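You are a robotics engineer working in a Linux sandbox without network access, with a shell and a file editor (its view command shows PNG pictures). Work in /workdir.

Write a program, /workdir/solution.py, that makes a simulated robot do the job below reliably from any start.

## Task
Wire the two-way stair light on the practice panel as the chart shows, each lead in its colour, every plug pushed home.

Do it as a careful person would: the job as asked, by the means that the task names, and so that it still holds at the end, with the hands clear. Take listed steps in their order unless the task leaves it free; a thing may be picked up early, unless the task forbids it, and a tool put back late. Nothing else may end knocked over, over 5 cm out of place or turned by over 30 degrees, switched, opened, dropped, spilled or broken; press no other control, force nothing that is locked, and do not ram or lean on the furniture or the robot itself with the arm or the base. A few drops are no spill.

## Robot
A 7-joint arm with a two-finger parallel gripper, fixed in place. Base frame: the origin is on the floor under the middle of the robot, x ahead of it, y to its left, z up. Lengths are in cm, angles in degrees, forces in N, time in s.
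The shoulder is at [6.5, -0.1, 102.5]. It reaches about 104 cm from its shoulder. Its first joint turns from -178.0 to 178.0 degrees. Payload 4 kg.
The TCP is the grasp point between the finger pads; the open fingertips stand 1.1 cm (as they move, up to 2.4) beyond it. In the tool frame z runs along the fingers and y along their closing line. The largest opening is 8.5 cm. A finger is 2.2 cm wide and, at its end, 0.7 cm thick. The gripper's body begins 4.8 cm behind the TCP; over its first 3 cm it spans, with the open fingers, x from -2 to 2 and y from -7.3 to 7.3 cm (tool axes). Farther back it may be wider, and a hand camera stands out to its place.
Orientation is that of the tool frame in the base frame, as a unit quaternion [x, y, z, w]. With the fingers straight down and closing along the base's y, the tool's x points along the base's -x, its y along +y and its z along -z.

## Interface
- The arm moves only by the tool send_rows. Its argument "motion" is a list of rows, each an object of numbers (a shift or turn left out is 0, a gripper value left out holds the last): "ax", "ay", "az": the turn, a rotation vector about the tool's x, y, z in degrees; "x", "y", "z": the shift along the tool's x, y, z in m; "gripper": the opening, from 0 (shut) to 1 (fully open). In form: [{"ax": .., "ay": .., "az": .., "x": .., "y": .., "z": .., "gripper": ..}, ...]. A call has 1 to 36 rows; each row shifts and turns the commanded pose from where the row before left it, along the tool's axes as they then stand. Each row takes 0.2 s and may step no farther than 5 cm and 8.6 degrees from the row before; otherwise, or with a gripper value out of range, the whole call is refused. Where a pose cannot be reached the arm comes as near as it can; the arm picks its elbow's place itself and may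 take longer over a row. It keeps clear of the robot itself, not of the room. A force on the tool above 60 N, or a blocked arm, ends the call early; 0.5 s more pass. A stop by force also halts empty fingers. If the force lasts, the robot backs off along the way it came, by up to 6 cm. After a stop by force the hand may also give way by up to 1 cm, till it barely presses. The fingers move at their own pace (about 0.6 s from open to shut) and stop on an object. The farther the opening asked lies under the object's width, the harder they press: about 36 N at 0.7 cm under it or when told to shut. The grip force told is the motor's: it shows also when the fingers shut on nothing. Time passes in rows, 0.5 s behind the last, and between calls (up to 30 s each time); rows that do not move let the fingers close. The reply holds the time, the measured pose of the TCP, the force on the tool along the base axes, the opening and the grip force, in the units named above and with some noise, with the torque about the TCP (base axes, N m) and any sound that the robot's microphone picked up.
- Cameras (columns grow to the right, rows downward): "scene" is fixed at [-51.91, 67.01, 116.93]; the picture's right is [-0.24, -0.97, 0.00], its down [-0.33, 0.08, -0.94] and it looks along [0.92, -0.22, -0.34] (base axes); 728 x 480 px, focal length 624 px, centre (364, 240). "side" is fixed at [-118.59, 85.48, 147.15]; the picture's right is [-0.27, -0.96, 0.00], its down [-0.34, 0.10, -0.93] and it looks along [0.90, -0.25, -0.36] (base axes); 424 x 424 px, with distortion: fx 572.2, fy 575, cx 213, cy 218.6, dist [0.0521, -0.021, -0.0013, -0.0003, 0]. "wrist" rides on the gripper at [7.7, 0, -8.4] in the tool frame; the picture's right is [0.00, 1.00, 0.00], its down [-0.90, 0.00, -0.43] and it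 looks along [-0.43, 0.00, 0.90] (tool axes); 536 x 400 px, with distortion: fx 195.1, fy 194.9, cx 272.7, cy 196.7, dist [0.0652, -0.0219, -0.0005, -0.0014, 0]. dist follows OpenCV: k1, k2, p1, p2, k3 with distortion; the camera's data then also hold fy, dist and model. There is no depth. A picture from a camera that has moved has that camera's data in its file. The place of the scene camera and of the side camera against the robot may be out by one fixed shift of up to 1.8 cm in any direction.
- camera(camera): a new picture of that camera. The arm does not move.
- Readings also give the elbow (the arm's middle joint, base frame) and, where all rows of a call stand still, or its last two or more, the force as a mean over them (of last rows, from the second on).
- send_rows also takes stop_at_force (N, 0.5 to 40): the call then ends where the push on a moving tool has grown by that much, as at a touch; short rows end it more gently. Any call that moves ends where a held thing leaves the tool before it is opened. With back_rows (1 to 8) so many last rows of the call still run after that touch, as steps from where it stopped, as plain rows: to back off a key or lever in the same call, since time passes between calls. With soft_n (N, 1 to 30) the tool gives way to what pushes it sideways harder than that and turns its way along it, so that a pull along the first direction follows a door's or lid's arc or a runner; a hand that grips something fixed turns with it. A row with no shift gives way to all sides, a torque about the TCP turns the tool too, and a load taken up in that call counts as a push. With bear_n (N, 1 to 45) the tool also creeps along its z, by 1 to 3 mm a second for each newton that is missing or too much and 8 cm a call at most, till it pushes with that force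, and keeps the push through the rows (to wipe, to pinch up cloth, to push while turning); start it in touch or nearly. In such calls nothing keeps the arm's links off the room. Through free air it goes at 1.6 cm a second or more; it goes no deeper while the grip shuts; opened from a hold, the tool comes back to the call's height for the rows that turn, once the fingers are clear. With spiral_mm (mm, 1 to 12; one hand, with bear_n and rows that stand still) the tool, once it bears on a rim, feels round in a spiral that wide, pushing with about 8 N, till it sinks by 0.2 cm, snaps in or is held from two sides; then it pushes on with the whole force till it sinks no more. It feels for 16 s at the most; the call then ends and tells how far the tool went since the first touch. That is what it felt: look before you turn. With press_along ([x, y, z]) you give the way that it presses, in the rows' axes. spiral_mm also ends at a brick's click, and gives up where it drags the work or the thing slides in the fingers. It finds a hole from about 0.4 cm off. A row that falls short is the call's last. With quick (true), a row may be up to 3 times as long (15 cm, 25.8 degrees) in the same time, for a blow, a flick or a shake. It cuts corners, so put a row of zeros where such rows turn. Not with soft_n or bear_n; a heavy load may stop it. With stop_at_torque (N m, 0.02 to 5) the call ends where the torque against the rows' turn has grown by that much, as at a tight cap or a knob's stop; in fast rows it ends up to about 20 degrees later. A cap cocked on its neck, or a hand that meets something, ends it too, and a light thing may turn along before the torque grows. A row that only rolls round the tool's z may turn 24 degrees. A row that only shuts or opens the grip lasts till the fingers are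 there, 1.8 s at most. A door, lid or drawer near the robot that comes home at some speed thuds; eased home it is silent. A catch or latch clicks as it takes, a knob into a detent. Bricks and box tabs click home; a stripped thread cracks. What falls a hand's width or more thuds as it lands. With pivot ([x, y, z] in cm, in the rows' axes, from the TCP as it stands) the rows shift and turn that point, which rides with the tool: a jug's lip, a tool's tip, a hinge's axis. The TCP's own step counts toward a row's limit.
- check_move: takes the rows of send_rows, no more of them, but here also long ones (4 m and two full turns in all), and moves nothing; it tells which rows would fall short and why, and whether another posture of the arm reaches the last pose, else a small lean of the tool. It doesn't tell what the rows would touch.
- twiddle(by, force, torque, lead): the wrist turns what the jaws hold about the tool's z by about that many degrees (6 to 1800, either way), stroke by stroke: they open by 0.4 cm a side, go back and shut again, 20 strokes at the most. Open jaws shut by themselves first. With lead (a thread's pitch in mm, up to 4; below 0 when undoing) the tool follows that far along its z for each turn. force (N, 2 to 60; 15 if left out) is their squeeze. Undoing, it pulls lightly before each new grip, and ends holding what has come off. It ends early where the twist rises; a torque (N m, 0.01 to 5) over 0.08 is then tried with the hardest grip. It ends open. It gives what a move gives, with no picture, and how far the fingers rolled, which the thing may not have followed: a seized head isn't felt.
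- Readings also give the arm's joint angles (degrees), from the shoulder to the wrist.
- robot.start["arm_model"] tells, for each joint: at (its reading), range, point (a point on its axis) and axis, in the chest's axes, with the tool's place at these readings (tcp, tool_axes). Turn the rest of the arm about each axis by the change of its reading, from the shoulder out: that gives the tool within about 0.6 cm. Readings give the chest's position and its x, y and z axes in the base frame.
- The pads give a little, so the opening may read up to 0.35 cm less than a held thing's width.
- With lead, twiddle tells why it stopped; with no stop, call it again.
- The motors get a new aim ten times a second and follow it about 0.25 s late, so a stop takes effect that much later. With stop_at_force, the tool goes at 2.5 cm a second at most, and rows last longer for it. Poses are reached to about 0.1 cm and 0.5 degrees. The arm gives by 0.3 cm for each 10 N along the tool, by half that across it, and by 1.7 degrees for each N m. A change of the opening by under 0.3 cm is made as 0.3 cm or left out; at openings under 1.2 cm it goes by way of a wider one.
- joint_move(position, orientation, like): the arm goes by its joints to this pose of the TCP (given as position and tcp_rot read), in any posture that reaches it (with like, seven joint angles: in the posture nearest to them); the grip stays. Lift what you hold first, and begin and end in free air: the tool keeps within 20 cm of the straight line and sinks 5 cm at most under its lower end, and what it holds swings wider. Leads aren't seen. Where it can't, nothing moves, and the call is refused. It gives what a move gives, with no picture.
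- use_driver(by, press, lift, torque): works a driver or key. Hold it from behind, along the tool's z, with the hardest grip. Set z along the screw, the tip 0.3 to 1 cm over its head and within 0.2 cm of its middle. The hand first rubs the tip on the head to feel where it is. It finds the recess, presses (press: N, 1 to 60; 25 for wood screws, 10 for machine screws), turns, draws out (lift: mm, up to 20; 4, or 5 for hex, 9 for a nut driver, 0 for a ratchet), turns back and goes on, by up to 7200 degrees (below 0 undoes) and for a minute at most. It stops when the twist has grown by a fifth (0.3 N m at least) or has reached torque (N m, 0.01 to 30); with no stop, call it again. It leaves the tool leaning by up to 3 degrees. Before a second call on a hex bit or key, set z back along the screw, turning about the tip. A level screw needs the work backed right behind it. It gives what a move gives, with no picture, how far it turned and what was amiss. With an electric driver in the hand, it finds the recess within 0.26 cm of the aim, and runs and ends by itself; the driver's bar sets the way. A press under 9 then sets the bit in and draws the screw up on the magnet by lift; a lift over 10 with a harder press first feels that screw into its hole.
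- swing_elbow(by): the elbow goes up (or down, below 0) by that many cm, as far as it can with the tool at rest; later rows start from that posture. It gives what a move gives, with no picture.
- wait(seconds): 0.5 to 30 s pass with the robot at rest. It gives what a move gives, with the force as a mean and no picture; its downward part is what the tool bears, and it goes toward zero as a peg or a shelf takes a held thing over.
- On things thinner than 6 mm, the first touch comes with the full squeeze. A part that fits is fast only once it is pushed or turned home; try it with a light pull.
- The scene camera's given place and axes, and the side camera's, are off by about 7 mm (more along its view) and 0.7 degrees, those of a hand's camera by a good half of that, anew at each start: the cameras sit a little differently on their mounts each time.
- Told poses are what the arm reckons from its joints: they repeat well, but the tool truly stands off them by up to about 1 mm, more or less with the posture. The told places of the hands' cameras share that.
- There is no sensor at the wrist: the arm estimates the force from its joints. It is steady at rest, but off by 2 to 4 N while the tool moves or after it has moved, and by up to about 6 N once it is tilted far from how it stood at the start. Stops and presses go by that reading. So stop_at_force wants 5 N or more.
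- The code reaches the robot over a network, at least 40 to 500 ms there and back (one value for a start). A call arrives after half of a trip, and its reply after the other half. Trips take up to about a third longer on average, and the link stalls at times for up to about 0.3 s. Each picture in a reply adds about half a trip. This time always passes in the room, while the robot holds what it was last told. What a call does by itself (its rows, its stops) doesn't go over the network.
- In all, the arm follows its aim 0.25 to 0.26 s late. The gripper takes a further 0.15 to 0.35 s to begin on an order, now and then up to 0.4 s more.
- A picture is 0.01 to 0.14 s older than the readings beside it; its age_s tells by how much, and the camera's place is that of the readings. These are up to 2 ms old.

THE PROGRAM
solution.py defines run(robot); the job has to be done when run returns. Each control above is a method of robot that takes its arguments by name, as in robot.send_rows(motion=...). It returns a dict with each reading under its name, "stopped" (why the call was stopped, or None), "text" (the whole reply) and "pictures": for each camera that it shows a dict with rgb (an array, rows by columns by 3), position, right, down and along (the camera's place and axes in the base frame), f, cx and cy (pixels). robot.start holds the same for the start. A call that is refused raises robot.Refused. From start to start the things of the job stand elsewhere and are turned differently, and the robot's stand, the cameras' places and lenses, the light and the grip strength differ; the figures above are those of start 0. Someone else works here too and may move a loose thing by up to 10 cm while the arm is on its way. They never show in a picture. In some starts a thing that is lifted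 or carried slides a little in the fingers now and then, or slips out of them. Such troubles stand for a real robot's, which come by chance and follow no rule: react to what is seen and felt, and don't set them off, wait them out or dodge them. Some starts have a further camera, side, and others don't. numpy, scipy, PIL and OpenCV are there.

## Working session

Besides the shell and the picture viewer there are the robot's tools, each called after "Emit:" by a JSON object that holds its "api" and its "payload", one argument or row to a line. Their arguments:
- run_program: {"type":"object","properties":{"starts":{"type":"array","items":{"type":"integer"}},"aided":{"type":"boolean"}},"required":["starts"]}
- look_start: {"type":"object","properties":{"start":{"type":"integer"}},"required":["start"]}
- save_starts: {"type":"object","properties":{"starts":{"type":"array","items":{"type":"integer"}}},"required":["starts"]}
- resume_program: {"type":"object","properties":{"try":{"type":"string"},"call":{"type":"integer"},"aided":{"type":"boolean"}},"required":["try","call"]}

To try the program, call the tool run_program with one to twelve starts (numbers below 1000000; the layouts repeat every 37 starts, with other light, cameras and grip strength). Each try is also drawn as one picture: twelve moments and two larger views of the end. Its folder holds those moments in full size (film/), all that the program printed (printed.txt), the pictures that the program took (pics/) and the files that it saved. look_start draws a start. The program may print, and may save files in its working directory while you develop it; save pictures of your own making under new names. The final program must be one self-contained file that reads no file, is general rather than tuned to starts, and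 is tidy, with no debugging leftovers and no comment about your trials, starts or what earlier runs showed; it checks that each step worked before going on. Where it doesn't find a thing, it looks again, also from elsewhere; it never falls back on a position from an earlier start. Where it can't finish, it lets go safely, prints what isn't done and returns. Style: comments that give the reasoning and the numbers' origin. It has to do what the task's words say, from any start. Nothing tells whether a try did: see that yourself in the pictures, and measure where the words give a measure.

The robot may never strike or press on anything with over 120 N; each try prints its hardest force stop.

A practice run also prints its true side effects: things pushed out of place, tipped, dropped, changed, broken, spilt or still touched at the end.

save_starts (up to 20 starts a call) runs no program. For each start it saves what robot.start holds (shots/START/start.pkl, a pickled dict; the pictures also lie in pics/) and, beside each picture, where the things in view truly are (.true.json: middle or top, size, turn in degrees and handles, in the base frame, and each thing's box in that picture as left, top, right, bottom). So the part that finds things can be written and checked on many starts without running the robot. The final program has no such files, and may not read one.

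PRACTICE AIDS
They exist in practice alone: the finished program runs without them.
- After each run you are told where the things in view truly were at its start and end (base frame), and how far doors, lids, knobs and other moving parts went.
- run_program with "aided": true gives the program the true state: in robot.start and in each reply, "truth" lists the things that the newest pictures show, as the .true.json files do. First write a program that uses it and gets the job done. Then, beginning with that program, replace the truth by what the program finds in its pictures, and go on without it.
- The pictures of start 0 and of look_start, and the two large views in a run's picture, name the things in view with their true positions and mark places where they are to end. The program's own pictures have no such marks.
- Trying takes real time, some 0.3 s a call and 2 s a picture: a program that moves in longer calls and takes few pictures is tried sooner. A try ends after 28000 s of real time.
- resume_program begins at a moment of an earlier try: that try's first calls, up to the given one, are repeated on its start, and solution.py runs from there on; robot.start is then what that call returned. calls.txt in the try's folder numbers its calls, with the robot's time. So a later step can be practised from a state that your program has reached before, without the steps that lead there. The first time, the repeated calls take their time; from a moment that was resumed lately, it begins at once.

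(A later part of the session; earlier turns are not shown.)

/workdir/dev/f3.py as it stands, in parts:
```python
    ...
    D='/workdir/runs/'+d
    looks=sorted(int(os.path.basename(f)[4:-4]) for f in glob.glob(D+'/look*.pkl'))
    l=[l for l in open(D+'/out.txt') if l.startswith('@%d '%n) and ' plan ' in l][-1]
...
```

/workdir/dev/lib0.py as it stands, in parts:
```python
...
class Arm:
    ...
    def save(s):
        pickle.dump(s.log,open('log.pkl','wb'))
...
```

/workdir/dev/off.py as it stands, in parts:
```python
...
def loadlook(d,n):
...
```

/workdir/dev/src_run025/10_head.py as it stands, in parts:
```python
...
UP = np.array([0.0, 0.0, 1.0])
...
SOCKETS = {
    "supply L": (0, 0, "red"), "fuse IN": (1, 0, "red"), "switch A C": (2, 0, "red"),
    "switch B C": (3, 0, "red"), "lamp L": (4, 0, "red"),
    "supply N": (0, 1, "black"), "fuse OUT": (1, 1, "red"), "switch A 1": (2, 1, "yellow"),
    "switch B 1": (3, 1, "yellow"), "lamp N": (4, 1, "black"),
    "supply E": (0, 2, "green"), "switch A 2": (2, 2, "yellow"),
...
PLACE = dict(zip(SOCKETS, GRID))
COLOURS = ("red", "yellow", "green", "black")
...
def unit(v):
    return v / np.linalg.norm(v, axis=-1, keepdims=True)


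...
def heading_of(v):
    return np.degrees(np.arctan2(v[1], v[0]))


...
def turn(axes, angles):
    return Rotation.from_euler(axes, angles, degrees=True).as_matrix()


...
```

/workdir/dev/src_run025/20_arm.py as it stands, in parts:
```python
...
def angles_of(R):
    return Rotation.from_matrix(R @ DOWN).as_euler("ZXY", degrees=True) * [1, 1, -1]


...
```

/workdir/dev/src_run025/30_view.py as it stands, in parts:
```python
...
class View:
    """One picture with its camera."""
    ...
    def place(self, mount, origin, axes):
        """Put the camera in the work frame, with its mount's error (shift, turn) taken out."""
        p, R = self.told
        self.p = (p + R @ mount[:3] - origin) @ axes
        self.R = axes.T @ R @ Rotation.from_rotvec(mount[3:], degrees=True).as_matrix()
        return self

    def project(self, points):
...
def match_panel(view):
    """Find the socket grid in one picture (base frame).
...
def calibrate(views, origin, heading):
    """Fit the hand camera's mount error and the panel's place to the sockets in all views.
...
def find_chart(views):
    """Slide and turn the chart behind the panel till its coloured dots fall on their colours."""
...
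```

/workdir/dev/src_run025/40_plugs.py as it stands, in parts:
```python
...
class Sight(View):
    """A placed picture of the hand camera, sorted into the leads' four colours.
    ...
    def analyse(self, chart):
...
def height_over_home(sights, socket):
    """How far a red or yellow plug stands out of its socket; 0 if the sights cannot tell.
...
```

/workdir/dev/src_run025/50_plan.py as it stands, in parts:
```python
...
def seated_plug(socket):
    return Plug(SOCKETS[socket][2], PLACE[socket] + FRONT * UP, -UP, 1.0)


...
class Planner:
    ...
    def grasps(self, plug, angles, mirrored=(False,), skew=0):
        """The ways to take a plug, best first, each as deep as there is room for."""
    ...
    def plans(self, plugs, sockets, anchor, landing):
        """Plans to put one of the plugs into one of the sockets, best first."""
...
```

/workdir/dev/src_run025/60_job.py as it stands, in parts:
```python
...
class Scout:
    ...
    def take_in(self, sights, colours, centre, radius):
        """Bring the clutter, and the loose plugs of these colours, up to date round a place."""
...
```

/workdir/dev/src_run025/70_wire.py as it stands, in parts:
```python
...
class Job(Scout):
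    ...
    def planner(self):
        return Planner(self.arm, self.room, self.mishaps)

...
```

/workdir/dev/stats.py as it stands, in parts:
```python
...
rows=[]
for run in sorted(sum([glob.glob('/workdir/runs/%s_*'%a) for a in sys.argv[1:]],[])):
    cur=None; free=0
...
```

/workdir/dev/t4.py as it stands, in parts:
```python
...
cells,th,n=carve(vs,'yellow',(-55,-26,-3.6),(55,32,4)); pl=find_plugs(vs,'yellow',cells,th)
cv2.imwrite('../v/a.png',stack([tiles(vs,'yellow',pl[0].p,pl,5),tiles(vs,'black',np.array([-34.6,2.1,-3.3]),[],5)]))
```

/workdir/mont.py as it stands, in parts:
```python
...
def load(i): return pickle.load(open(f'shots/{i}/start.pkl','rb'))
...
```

```bash
cd /workdir/dev; cat > g1.py <<'E'
exec(open('off.py').read())
for n in (496,550,709,760):
    job,vs,L=loadlook('026_start34',n)
    plugs=job.take_in(vs,['yellow'],L['centre'],26)
    p=max(plugs,key=lambda p:p.p[0]); pl=job.planner; anchor=seated_plug('switch A 1')
    out=[]
    for skew in (0,-20,20,-35,35):
        g=pl.grasps(p,(48,56,64,72,80),skew=skew); out.append((skew,len(g),g and round(g[0].cost,1)))
    print(n,p.p,p.axis,out)
    _g=pl.grasps
    for skew in (0,20,-20):
        pl.grasps=lambda plug,angles,skew=skew:_g(plug,angles,skew=skew)
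        m=next(pl.plans([p],['switch B 1'],anchor,None),None); print('   direct',skew,m and (round(m.grasp.cost,1),m.grasp.angle,angles_of(m.waypoints[-1].R).round()))
    job.seated.remove('switch A 1')
    m=next(job.planner.plans([anchor],['switch A 1','switch B 1'],None,-12.0),None); print('   anew',m and (round(m.grasp.cost,1),m.socket))
E
python g1.py
cat > g2.py <<'E'
exec(open('off.py').read())
import os
from PIL import Image
def pic(f):
    j=json.load(open(f[:-4]+'.json')); j['rgb']=np.array(Image.open(f).convert('RGB')); return j
def setup(d):
    fs=sorted(glob.glob(f'/workdir/runs/{d}/pics/*_wrist.png'),key=lambda f:int(os.path.basename(f).split('_')[0]))
    ms=[match_panel(View(pic(f))) for f in fs[:5]]; best=max(ms,key=lambda m:m.score)
    S=[Sight(pic(f)) for f in fs[1:11]]
    mount,o,h=calibrate(S,best.origin,best.heading); ax=turn('Z',h)
    chart=find_chart([s.place(mount,o,ax) for s in S])
    return fs,lambda f:Sight(pic(f)).place(mount,o,ax).analyse(chart),o,ax
if __name__=='__main__':
    fs,get,o,ax=setup('025_start34'); print(len(fs),[(s,(np.array(p)-o)@ax) for s,p in [('hi',[50.4,32.1,79.5])]])
    for f in fs[70:]:
        s=get(f); t=unit(s.p-PLACE['switch B 2']-3*UP); el=np.degrees(np.arcsin(t[2]))
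        if el<52 and np.linalg.norm(s.p-PLACE['switch B 2'])<36:
            h=[height_over_home([s]*3,k) for k in ('switch B 2','switch A 2')]
            if any(h): print(os.path.basename(f)[:-10],'%.0f/%.0f'%(el,heading_of(t)),'%.2f %.2f'%tuple(h),end=' | ')
E
python g2.py
```

```text
496 [ 7.91 -9.88 -3.33] [ 0.96  0.28 -0.  ] [(0, 0, []), (-20, 3, np.float64(7.6)), (20, 0, []), (-35, 5, np.float64(7.2)), (35, 0, [])]
   direct 0 None
   direct 20 None
   direct -20 (np.float64(10.5), 64, array([130.,   0.,  64.]))
   anew (np.float64(4.9), 'switch B 1')
550 [ 8.46 -9.96 -3.33] [ 0.96  0.28 -0.  ] [(0, 0, []), (-20, 4, np.float64(7.9)), (20, 0, []), (-35, 5, np.float64(7.6)), (35, 0, [])]
   direct 0 None
   direct 20 None
   direct -20 (np.float64(10.7), 64, array([140.,   0.,  64.]))
   anew (np.float64(4.8), 'switch A 1')
709 [ 9.52 -9.75 -3.33] [0.96 0.27 0.  ] [(0, 0, []), (-20, 2, np.float64(7.4)), (20, 0, []), (-35, 4, np.float64(7.1)), (35, 0, [])]
   direct 0 None
   direct 20 None
   direct -20 (np.float64(10.7), 56, array([140.,   0.,  56.]))
   anew (np.float64(4.8), 'switch A 1')
760 [  9.09 -11.51  -3.33] [1.   0.04 0.  ] [(0, 0, []), (-20, 5, np.float64(6.2)), (20, 0, []), (-35, 5, np.float64(5.8)), (35, 0, [])]
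   direct 0 None
   direct 20 None
   direct -20 (np.float64(9.1), 64, array([130.,   0.,  64.]))
   anew (np.float64(4.9), 'switch A 1')
164 [('hi', array([ 7.46, -4.14,  1.49]))]
703 38/-78 0.00 -0.10 | 707 30/-138 0.00 0.05 | 714 49/-41 0.00 -0.05 | 733 40/-59 0.25 0.05 | 737 41/-146 0.15 0.00 | 740 51/-24 0.00 0.00 | 806 39/-123 0.00 0.00 | 836 42/-37 0.15 0.00 | 840 46/-109 0.20 0.00 | 869 45/-43 0.25 0.00 | 872 45/-116 0.25 0.00 | 910 52/-59 0.00 0.10 | 913 44/-122 0.35 0.00 | 953 40/-144 0.35 0.00 | 
```

```bash
cd /workdir/dev; cat > g3.py <<'E'
__name__='x'
exec(open('g2.py').read())
fs,get,o,ax=setup('025_start34')
ims=[]
for f in fs:
    n=int(os.path.basename(f).split('_')[0])
    if 695<n<742:
        s=get(f); P=PLACE['switch B 2']+2*UP; u,v=s.project(P); t=unit(s.p-P-UP)
        im=np.array(Image.fromarray(s.rgb).crop((int(u)-30,int(v)-35,int(u)+30,int(v)+30)).resize((240,260),Image.BICUBIC))
        cv2.putText(im,'%d %.0f/%.0f'%(n,np.degrees(np.arcsin(t[2])),heading_of(t)),(2,14),0,0.5,(0,0,255),1); ims.append(im)
ims=ims[:10]+[ims[0]*0]*(10-len(ims[:10]))
Image.fromarray(np.vstack([np.hstack(ims[:5]),np.hstack(ims[5:])])).save('../v/a.png')
E
python g3.py; grep -h "height" ../runs/02[346]_*/out.txt | awk '{print $NF}' | sort -n | uniq -c | tr '\n' ' '
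```

```text
      2 -0.15       1 -0.12       3 -0.10      25 -0.05       9 -0.02     118 0.00      15 0.03      66 0.05      14 0.08      19 0.10       1 0.13       5 0.15       1 0.25 
```

View /workdir/v/a.png

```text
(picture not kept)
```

```bash
cd /workdir/dev; cat > g4.py <<'E'
__name__='x'
exec(open('g2.py').read())
def sheet(d,picks,P,half,out):
    fs,get,o,ax=setup(d); ims=[]; ns=[int(os.path.basename(f).split('_')[0]) for f in fs]
    for a,b in picks:
        c=[]
        for f,n in zip(fs,ns):
            if a<=n<=b:
                s=get(f); u,v=s.project(np.array(P,float)); dist=np.linalg.norm(s.p-P)
                if 60<u<476 and 30<v<200: c.append((dist-0.3*np.degrees(np.arcsin(unit(s.p-P)[2])),n,s,u,v,dist))
        if not c: continue
        _,n,s,u,v,dist=min(c,key=lambda x:x[0]); h=int(half*195/dist)
        im=np.array(Image.fromarray(s.rgb).crop((int(u)-h,int(v)-h,int(u)+h,int(v)+h)).resize((320,320),Image.BICUBIC))
        cv2.putText(im,str(n),(2,16),0,0.6,(0,0,255),2); ims.append(im)
    return (ims+[ims[0]*0]*4)[:4]
a=sheet('025_start34',[(1,60),(200,260),(261,330),(331,420)],[22,-2,-3],17,0)
b=sheet('025_start27',[(1,60),(200,330),(850,1000),(1100,1300)],[22,-2,-3],17,0)
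Image.fromarray(np.vstack([np.hstack(a),np.hstack(b)])).save('../v/a.png')
E
python g4.py
```

```text
(no output)
```

View /workdir/v/a.png

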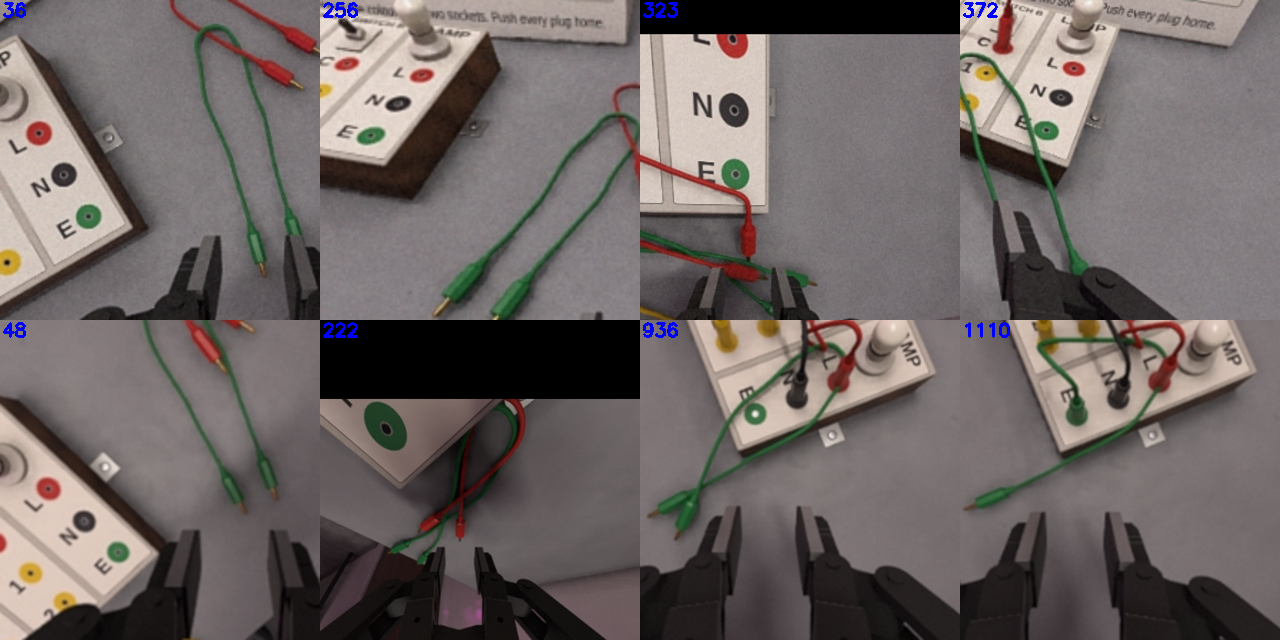

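```bash
cd /workdir/dev; cat > g5.py <<'E'
exec(open('off.py').read())
import os
tot=0
for d in sorted(sum([glob.glob('/workdir/runs/%s_*'%r) for r in ('019','021','023','024','026')],[])):
    out=[]; tot+=1
    for f in sorted(glob.glob(d+'/look*.pkl'),key=lambda f:int(os.path.basename(f)[4:-4])):
        L=pickle.load(open(f,'rb')); C=L['clutter']
        if not len(C): continue
        on=(C[:,0]>-18)&(C[:,0]<16.5)&(C[:,1]>-6)&(C[:,1]<5.5)&(C[:,2]>0)&(C[:,2]<3)
        used={SOCKETS[s][2] for s in L['seated']}
        for c in ('yellow','green','black'):
            w=C[on&(C[:,4]==COLOURS.index(c)),3].sum()
            if c not in used and w>(1.5 if c!='black' else 3) and len(L['seated'])<(6 if c=='yellow' else 10): out.append('%s:%s%d:%.1f'%(os.path.basename(f)[4:-4],c[0],len(L['seated']),w))
    if out: print(os.path.basename(d),int(d.split('start')[1])%37,len(out),*out[:3],out[-1])
print(tot)
E
python g5.py
```

```text
019_start22 22 1 545:b7:3.2 545:b7:3.2
026_start27 27 6 252:g4:3.0 269:g3:1.5 308:g4:1.7 617:g9:4.0
52
```

```bash
cd /workdir; ls; ls dev dev/src; wc -l dev/src/*; cat build.sh final.sh
```

```text
__pycache__
build.sh
dev
final.sh
lg.sh
mo.py
mont.py
pics
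push.sh
runs
shots
solution.py
start0
v
dev:
ba0.pkl
ba0.py
charts.py
chk.py
crop.py
crops.py
e1.py
e2.py
e3.py
e4.py
e5.py
e6.py
e7.py
e8.py
ed.py
edge.py
f1.py
f2.py
f3.py
final_run025.py
g1.py
g2.py
g3.py
g4.py
g5.py
hi.py
lib0.py
m1.py
m2.py
off.py
p1.pkl
p1.py
p2.py
p_tmp.py
pinch.py
proud.py
proud2.py
proud3.py
proud4.py
reach.py
rec.py
res_ins.py
resume.py
resume_squeeze.py
rims.py
shapes.pkl
shapes.py
side.py
snapf.py
src
src_ctx2
src_ctx5a
src_ctx6a
src_run021
src_run023
src_run024
src_run025
stats.py
t1.py
t2.py
t3.py
t4.py
t5.py
t6.py
t7.py
t8.py
t9.py
tc.py
tg.py
tg2.py
tw.py

dev/src:
10_head.py
20_arm.py
30_view.py
40_plugs.py
50_plan.py
60_job.py
70_wire.py
  109 dev/src/10_head.py
  221 dev/src/20_arm.py
  201 dev/src/30_view.py
  372 dev/src/40_plugs.py
  425 dev/src/50_plan.py
  208 dev/src/60_job.py
  438 dev/src/70_wire.py
 1974 total
cd /workdir; cat dev/src/*.py dev/rec.py $1 > solution.py; python -m py_compile solution.py
cd /workdir; python - <<'PY'
import glob,re
s=''.join(open(f).read() for f in sorted(glob.glob('dev/src/*.py')))
s=s.replace('def log(*args):\n    pass\n\n\n','')
s=''.join(l for l in s.splitlines(True) if not re.match(r'\s*log\(',l))
assert 'log(' not in s and 'HELD_PLUG' not in s
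open('solution.py','w').write(s)
PY
python -m py_compile solution.py; wc -l solution.py
```

```bash
cd /workdir/dev; cat src/70_wire.py
```

```text
# ---------------------------------------------------------------- the job
# The chart's connections, from the back row to the front: the hand comes from the front, so it
# never has to reach over a finished lead.
CONNECTIONS = [("fuse IN", "supply L"), ("switch B C", "lamp L"), ("switch A C", "fuse OUT"),
               ("switch A 1", "switch B 1"), ("switch A 2", "switch B 2"),
               ("supply N", "lamp N"), ("lamp E", "supply E")]
# Where (y) to set a short lead's second plug down, between the panel and the bench's edge.
LANDINGS = (-12.0, -14.5, -10.0)


class Lead:
    """What is known of the lead that is being wired."""

    def __init__(self, sockets):
        self.sockets, self.colour = sockets, SOCKETS[sockets[0]][2]
        self.middle = np.mean([PLACE[socket] for socket in sockets], 0)
        self.short = cord_length(self.colour) == SHORT
        self.place = None                     # where the plug to be taken next should be
        self.standing = None                  # the socket that it stands in without being home
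        self.others = []                      # the plugs of other leads of its colour
        self.attempts = 0
        self.fumbles = 0                      # attempts since a plug was last got hold of
        self.landings = itertools.cycle(LANDINGS)


class Job(Scout):
    def __init__(self, robot):
        super().__init__(robot)
        self.mishaps = []                     # poses where something went wrong
        self.hindered = []                    # sockets where a plug had to be drawn out again
        self.leads = [Lead(sockets) for sockets in CONNECTIONS]
        self.popped = False

    @property
    def planner(self):
        return Planner(self.arm, self.room, self.mishaps)

    # ------------------------------------------------------------ handling a plug
    def approach(self, plans):
        """Go to the stand-off of the first plan that the arm can follow to its end."""
        for plan in itertools.islice(plans, 6):
            start = grasp_pose(plan.grasp)
            held = in_hand(plan.grasp.plug, start)
            # A hard push has the arm aim some 4 cm below the last waypoint.
            last = plan.waypoints[-1]
            push = [Pose(last.p - 4 * UP, last.R)] if plan.socket else []
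            onward = [start] + self.arm.route(plan.waypoints + push, tip_of(held), start=start)
            log("plan", plan)
            if self.travel(backed_off(start), onward):
                return plan
        return None

    def take(self, grasp, sights):
        """Look once more, close the fingers on the plug, and tell how it sits in them."""
        arm, plug = self.arm, grasp.plug
        close = self.placed(self.picture())
        depth, known = close.depth_in(plug.colour, along_plug(plug, np.linspace(-1.2, 0.6, 5)))
        if (known.sum() > 1 and np.median(depth[known]) < 0.1) or not true_colour([close], plug):
            raise Trouble("the plug has been moved")
        if not socket_of(plug):
            outline = Outline(sights + [close], plug.colour, plug.p)
            plug = Plug(plug.colour, *outline.settle(plug.p, plug.axis), plug.quality)
            log("refit", plug.p - grasp.plug.p, angle_between(plug.axis, grasp.plug.axis))
        pose = grasp_pose(grasp._replace(plug=plug))
        if grasp.skew:
            arm.grip(opening_for(grasp.skew))
        arm.move([backed_off(pose, 1.5)], step=2.5)
        arm.follow(arm.route([pose], step=0.5), stop_at_force=10)
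        if np.linalg.norm(arm.pose.p - pose.p) > 0.7 and plug.p[2] < TABLE + 1:
            self.slide_aside(plug)
            raise Trouble("something lay under the fingers")
        arm.grip(0)
        log("gripped", arm.opening, arm.pose.p - pose.p)
        if not 1.0 < arm.opening < 1.6:
            raise Trouble("the fingers did not close on the plug alone")
        return in_hand(plug, arm.pose)

    def slide_aside(self, plug):
        """Press lightly on what a finger has landed on, and slide it along past the plug."""
        arm, along = self.arm, unit(plug.axis * [1, 1, 0])
        # Forward is best, which draws its cord after it; but not up against the panel.
        shifts = sorted((4.5 * along, -4.5 * along),
                        key=lambda shift: box_distance(plug.p + 1.6 * shift, *PANEL) < 3)
        for shift in shifts:
            route = arm.route([arm.shifted(shift)], step=0.3)
            if (self.room.clearance(stacked(route), OPEN).min() > 0
                    and route[-1].p[1] > BENCH_FRONT + 3):
                arm.bear(8, [{}] * 4 + arm.rows(route))
                log("slid", shift, arm.pose.p - route[-1].p, arm.force)
                break
        arm.move([backed_off(arm.pose, 2)])

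    def tow(self, plan):
        """Move a plug by its cord, gently; the next look shows how it has come to lie."""
        arm = self.arm
        arm.follow(arm.route([grasp_pose(plan.grasp)], step=0.5), stop_at_force=10)
        arm.grip(0)
        log("cord", arm.opening, arm.pose.p - grasp_pose(plan.grasp).p)
        if arm.opening > 1.0:
            raise Trouble("the fingers did not close on the cord alone")
        arm.follow(arm.route(plan.waypoints, step=0.5), stop_at_force=10)
        log("towed", arm.reading["stopped"])

    def tip(self, held):
        return self.arm.pose.p + self.arm.pose.R @ tip_of(held)

    def depth_of(self, held):
        """How far the held plug's tip is below the panel's top."""
        return -self.tip(held)[2]

    def find_hole(self, held, socket):
        """Lower the pin into the socket as far as the catch; on the rim, feel round for the hole.

        A plug can only turn in the fingers about their closing line, and its cord turns it so
        that the pin points toward the hand. Such a pin jams some 0.6 deep, until the hand, drawn
        back over the socket, levers the plug upright.
        """
        arm, R = self.arm, self.arm.pose.R
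        ahead = level(angles_of(R)[0])
        for offset in (0, 0.7, 0, -0.7, 1.3):
            spot = PLACE[socket] + offset * ahead
            if self.depth_of(held) > -0.4:
                # A cocked pin sticks in the hole's mouth, and takes a firm pull.
                arm.follow(arm.route([arm.shifted((self.depth_of(held) + 1.5) * UP)]))
                arm.move([holding(held, spot + z * UP, R) for z in (1.5, 0.7)])
            arm.follow(arm.route([holding(held, spot - 0.9 * UP, R)], step=0.15), stop_at_force=8)
            log("lowered", self.depth_of(held), arm.force)
            if self.depth_of(held) < 0.7:
                arm.bear(10, [{}] * 10, spiral_mm=7)
                log("spiral", self.tip(held) - PLACE[socket], arm.reading["stopped"])
            off = (self.tip(held) - PLACE[socket]) @ ahead
            if 0.4 < self.depth_of(held) < 0.8 and off > 0.25:
                back = arm.route([arm.shifted(-(off + 0.4) * ahead)], step=0.1)
                arm.bear(10, arm.rows(back) + [{}] * 3)
                log("levered", (self.tip(held) - PLACE[socket]) @ ahead, self.depth_of(held))
            if self.depth_of(held) > 0.45:
                return
        raise Trouble("the pin does not find the hole")

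    def press(self, force, idle_force):
        """Bring the push on the plug to this force, straight down; tell how far the hand sank.

        Arm and pads together give 0.04 cm per newton along the tool and 0.06 across it. The
        sideways force is kept at nothing, because it would jam the pin.
        """
        arm, before = self.arm, self.arm.pose
        give = 0.06 * np.eye(3) - 0.02 * np.outer(before.R[:, 2], before.R[:, 2])
        arm.lean(give @ (arm.force - idle_force - force * UP))
        log("pushed", arm.force - idle_force, self.depth_of(HELD_PLUG[0]), arm.heard)
        return before.p[2] - arm.pose.p[2]

    def can_press(self):
        """Not once the fingers have lost the plug, or have slid down it as far as the panel."""
        arm = self.arm
        lowest = hand_corners(stacked([arm.pose]), HELD)[0, 0, :, 2].min()
        return arm.opening > 1.0 and lowest > 0.12

    def push_home(self, idle_force):
        """Press harder each time, until the plug snaps in; tell whether it went freely."""
        arm, freely = self.arm, True
        for force in (14, 21, 27, 33, 39, 45, 50, 50):
            if "snap" in arm.heard or not self.can_press():
                break
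            # Under a hard push a plug jumps the last 0.45; onto a cord it only creeps.
            freely = self.press(force, idle_force) > 0.3 or force < 39
            if arm.reading["stopped"]:
                break
        # The snap comes up to 0.3 short of home: press on until the plug sinks no more.
        for force in (27, 33, 39):
            if "snap" not in arm.heard or not self.can_press():
                break
            if self.press(force, idle_force) < 0.12:
                break
        for _ in range(2):
            if (arm.force - idle_force)[2] > 7:
                self.press(3, idle_force)
        return freely

    def insert(self, held, socket):
        """Put the plug into the socket; draw it out again, twice at most, if it is hindered."""
        arm, idle_force = self.arm, self.arm.force
        self.find_hole(held, socket)
        log("held", held)
        if self.push_home(idle_force) or self.hindered.count(socket) >= 2:
            return
        self.hindered.append(socket)
        arm.lean(4 * UP)
        if "pop" in arm.heard or "snap" not in arm.heard:
            arm.heard = ""
            raise Trouble("something is caught under the plug")
        if arm.opening > 1.0 and not arm.reading["stopped"]:
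            # It is latched and does not come: make good what the pull has loosened.
            arm.lean(-4 * UP)
            self.push_home(idle_force)

    def carry_out(self, plan, held):
        """Take the held plug where the plan says. If that fails on the way, put it back."""
        arm, socket, waypoints = self.arm, plan.socket, plan.waypoints
        if socket is not None:
            # Stand the plug upright over the socket as it truly sits in the fingers.
            R = orient([angles_of(waypoints[-1].R)[0], 0, angle_between(held.axis, UP)])
            waypoints = waypoints[:-2] + [holding(held, PLACE[socket] + z * UP, R)
                                          for z in (2.0, 0.7)]
        route = [arm.shifted(0.3 * UP)] + arm.route(waypoints, tip_of(held), 2.5)
        arrived = False
        try:
            self.carry(route[1:])
            arrived = True
            if socket is not None:
                self.insert(held, socket)
        except Trouble:
            failed_at = arm.pose
            if arm.opening > 1.0 and "left the tool" not in (arm.reading["stopped"] or ""):
                self.retrace((self.planner.way_out(plan) if arrived else None) or route)
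            self.mishaps.append(failed_at)
            raise

    def retrace(self, route):
        """Go back to a route's beginning, if need be past poses where the arm gets stuck."""
        for skipped in (0, 1, 3):
            first = max(nearest(route, self.arm.pose) - skipped, 0)
            if not self.arm.follow(self.arm.route(route[first::-1])):
                break

    def carry(self, route):
        stopped = self.arm.follow(route)
        if stopped or self.arm.opening < 1.0:
            raise Trouble(f"the plug did not arrive: {stopped or 'it slipped out'}")

    def let_go(self):
        self.arm.grip(OPEN)
        self.arm.follow(self.arm.route([backed_off(self.arm.pose)], step=2.0))

    # ------------------------------------------------------------ wiring a lead
    def free(self, lead):
        return [socket for socket in lead.sockets if socket not in self.seated]

    def anchor(self, lead):
        """The lead's plug that is home already, if there is one."""
        return next((seated_plug(s) for s in lead.sockets if s in self.seated), None)

    def handiest(self, lead):
        """Where the best loose plug to begin the lead with was last seen."""
        planner = self.planner

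        def bother(plug):
            grasps = planner.grasps(plug, (56, 72)) or [
                grasp._replace(cost=grasp.cost + 2) for grasp in planner.grasps(plug, (90, 120))]
            return ((grasps[0].cost if grasps else 15) + np.linalg.norm(plug.p - lead.middle) / 4
                    + 25 * max(0.8 - plug.quality, 0))

        plugs = self.loose[lead.colour]
        return min(plugs, key=bother).p if plugs else None

    def far_end(self, lead, plugs, fussy):
        """Which of the plugs hangs on the cord that comes out of the lead's seated plug.

        Those that lie as they did before the lead was lifted belong to other leads. Among the
        rest it is the one with an unbroken way along the cord.
        """
        length, sleeve = cord_length(lead.colour), along_plug(self.anchor(lead), SLEEVE)
        plugs = [plug for plug in plugs
                 if np.linalg.norm(along_plug(plug, SLEEVE) - sleeve) < length + 1
                 and not any(np.linalg.norm(plug.p - old.p) < 1.0 and plug.axis @ old.axis > 0.9
                             for old in lead.others)]
        if not plugs:
            return []
        ends = [along_plug(plug, SLEEVE) for plug in plugs]
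        gaps = np.maximum(ways_along(self.cords[lead.colour], sleeve, ends) - length, 0)
        log("gaps", gaps)
        best = np.argmin(gaps / 4 - [40 * min(plug.quality, 0.85) for plug in plugs])
        return [] if fussy and lead.others and gaps[best] > 25 else [plugs[best]]

    def seek(self, lead):
        """Look for the lead's next plug where it should be, then all round; give the sights too.

        The first round passes over doubtful plugs: shadows can look like black ones.
        """
        anchor = self.anchor(lead)
        places = [self.handiest(lead) if lead.place is None else lead.place]
        if anchor is not None:
            places += [anchor.p + [x, y, 0] for x, y in ((0, -9), (-9, 2), (9, 2))]
        places = [place for place in places + TABLE_AREAS if place is not None]
        for count, place in enumerate(2 * places):
            fussy = count < len(places)
            for _ in range(3):
                turned = 5 * ((lead.attempts + count) % 3 - 1)        # no look twice the same
                sights, plugs = self.survey(lead.colour, place, turned)
                log("found", self.free(lead), place, plugs)
                for socket in self.free(lead):
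                    plug = standing_plug(socket)
                    if socket in map(socket_of, plugs) or (
                            socket == lead.standing and not missing(sights, plug)):
                        return sights, [plug]
                plugs = [plug for plug in plugs if plug.quality > 0.7 or not fussy]
                if anchor is not None:
                    plugs = self.far_end(lead, plugs, fussy)
                close = [plug for plug in plugs if np.linalg.norm(plug.p - place) < 12]
                if close:
                    return sights, close
                if not plugs:
                    break
                place = max(plugs, key=lambda plug: plug.quality).p
        lead.attempts += 4
        raise Trouble(f"no {lead.colour} plug is to be seen")

    def choose(self, lead, sights, plugs):
        """Settle on a plan for one of the plugs and go to its stand-off."""
        planner, anchor, standing = self.planner, self.anchor(lead), socket_of(plugs[0])
        if standing in lead.sockets:
            return self.approach(planner.plans(plugs, [standing], anchor, None))
        landing = next(lead.landings) if lead.short and anchor is None else None
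        direct = planner.plans(plugs, self.free(lead), anchor, landing)
        moves = planner.moves(plugs, anchor)
        tows = planner.tows(plugs, anchor, sights, self.cords[lead.colour])
        # What has failed twice is put last; every fourth time the cord is left alone, too.
        for plans in [[direct, moves, tows], [direct, moves, tows], [tows, direct, moves],
                      [direct, moves]][lead.fumbles % 4]:
            plan = self.approach(plans)
            if plan is not None:
                return plan
        if anchor is not None:
            # The loose end lies where the fingers cannot get at it: begin the lead anew.
            self.seated.remove(socket_of(anchor))
            plan = self.approach(
                self.planner.plans([anchor], lead.sockets, None, next(lead.landings)))
            if plan is None:
                self.seated.append(socket_of(anchor))
        return plan

    def set_apart(self, lead, taken):
        """Before a lead is first lifted, note the plugs of its colour that are not on it."""
        plugs = [plug for plug in self.loose[lead.colour]
                 if plug.quality > 0.7 and np.linalg.norm(plug.p - taken.p) > 1]
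        if plugs:
            ways = ways_along(self.cords[lead.colour], along_plug(taken, SLEEVE),
                              [along_plug(plug, SLEEVE) for plug in plugs])
            # A gap in the cord as seen leaves the nearest plug as the likeliest.
            doubts = np.minimum(ways, 40) / 4 + [np.linalg.norm(plug.p - taken.p) for plug in plugs]
            if doubts.min() < 22:
                del plugs[doubts.argmin()]
        waiting = sum(len(self.free(other)) for other in self.leads
                      if other.colour == lead.colour and other is not lead)
        lead.others = sorted(plugs, key=lambda plug: -plug.quality)[:waiting]

    def advance(self, lead):
        """Bring one plug of the lead into its socket, or else to a better place."""
        arm = self.arm
        sights, plugs = self.seek(lead)
        lead.place, lead.standing = plugs[0].p, None
        plan = self.choose(lead, sights, plugs)
        lead.fumbles += 1
        if plan is None:
            raise Trouble("there is no way to take the plug")
        taken = plan.towed or plan.grasp.plug
        stood_in = socket_of(taken)
        if self.anchor(lead) is None and not stood_in:
            self.set_apart(lead, taken)
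        self.loose[lead.colour] = list(lead.others)
        self.heed_pops()
        try:
            if plan.towed:
                held = taken._replace(p=(taken.p - grasp_pose(plan.grasp).p) @ arm.pose.R)
                self.tow(plan)
            else:
                held = self.take(plan.grasp, sights)
                lead.fumbles = 0
                self.carry_out(plan, held)
            lead.place = arm.pose.p + arm.pose.R @ held.p
            if plan.socket is not None and "snap" not in arm.heard:
                lead.standing = plan.socket
                raise Trouble("the plug did not snap home")
        except Trouble:
            self.mishaps.append(arm.pose)
            lead.place = arm.pose.p * [1, 1, 0]
            raise
        finally:
            if stood_in:
                arm.heard = arm.heard.replace("pop", "", 1)
            self.let_go()
        if plan.socket is not None:
            self.seated.append(plan.socket)
            lead.place = PLACE[plan.socket] * [0.8, 0, 0] + [0, -7, -1] if lead.short else taken.p

    def gauge(self, lead):
        """Have a plug of a short lead put in anew, twice at most, if it does not stay quite home.

        It can snap in over its own folded cord, which then lifts it by the catch's play of 0.3.
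        """
        sights = self.inspect(lead.middle, (40, 48))
        for socket in lead.sockets:
            log("height", socket, height_over_home(sights, socket))
            if (not self.free(lead) and self.hindered.count(socket) < 2
                    and height_over_home(sights, socket) > 0.21):
                self.hindered.append(socket)
                self.seated.remove(socket)
                lead.place, lead.standing = PLACE[socket], socket
                raise Trouble("a plug is not quite home")

    def heed_pops(self):
        """Forget what has been heard, but for a pop: that is a seated plug coming out."""
        self.popped |= "pop" in self.arm.heard
        self.arm.heard = ""

    def wire(self):
        """Work on the first unfinished lead, until a last look shows every plug in its socket."""
        checked = False
        while True:
            self.heed_pops()
            lead = next((lead for lead in self.leads
                         if self.free(lead) and lead.attempts < 16), None)
            if self.popped or (lead is None and not checked):
                self.inspect()
                self.popped, checked = False, True
                continue
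            if lead is None:
                return
            lead.attempts, checked = lead.attempts + 1, False
            try:
                self.advance(lead)
                if lead.short and not self.free(lead):
                    self.gauge(lead)
            except (Trouble, self.robot.Refused, ValueError) as trouble:
                # A fit to a poor picture raises ValueError; that, too, calls for a new look.
                log("trouble", trouble, isinstance(trouble, ValueError) and traceback.format_exc())
                print(" to ".join(lead.sockets) + ":", trouble)


def run(robot):
    job = Job(robot)
    try:
        job.map_bench()
        job.wire()
        job.unwind(np.zeros(3))
    except (Trouble, robot.Refused) as trouble:
        print(trouble)
    empty = [socket for socket in SOCKETS if socket not in job.seated]
    print("Not wired: " + ", ".join(empty) if empty else "All 14 plugs are home.")
```

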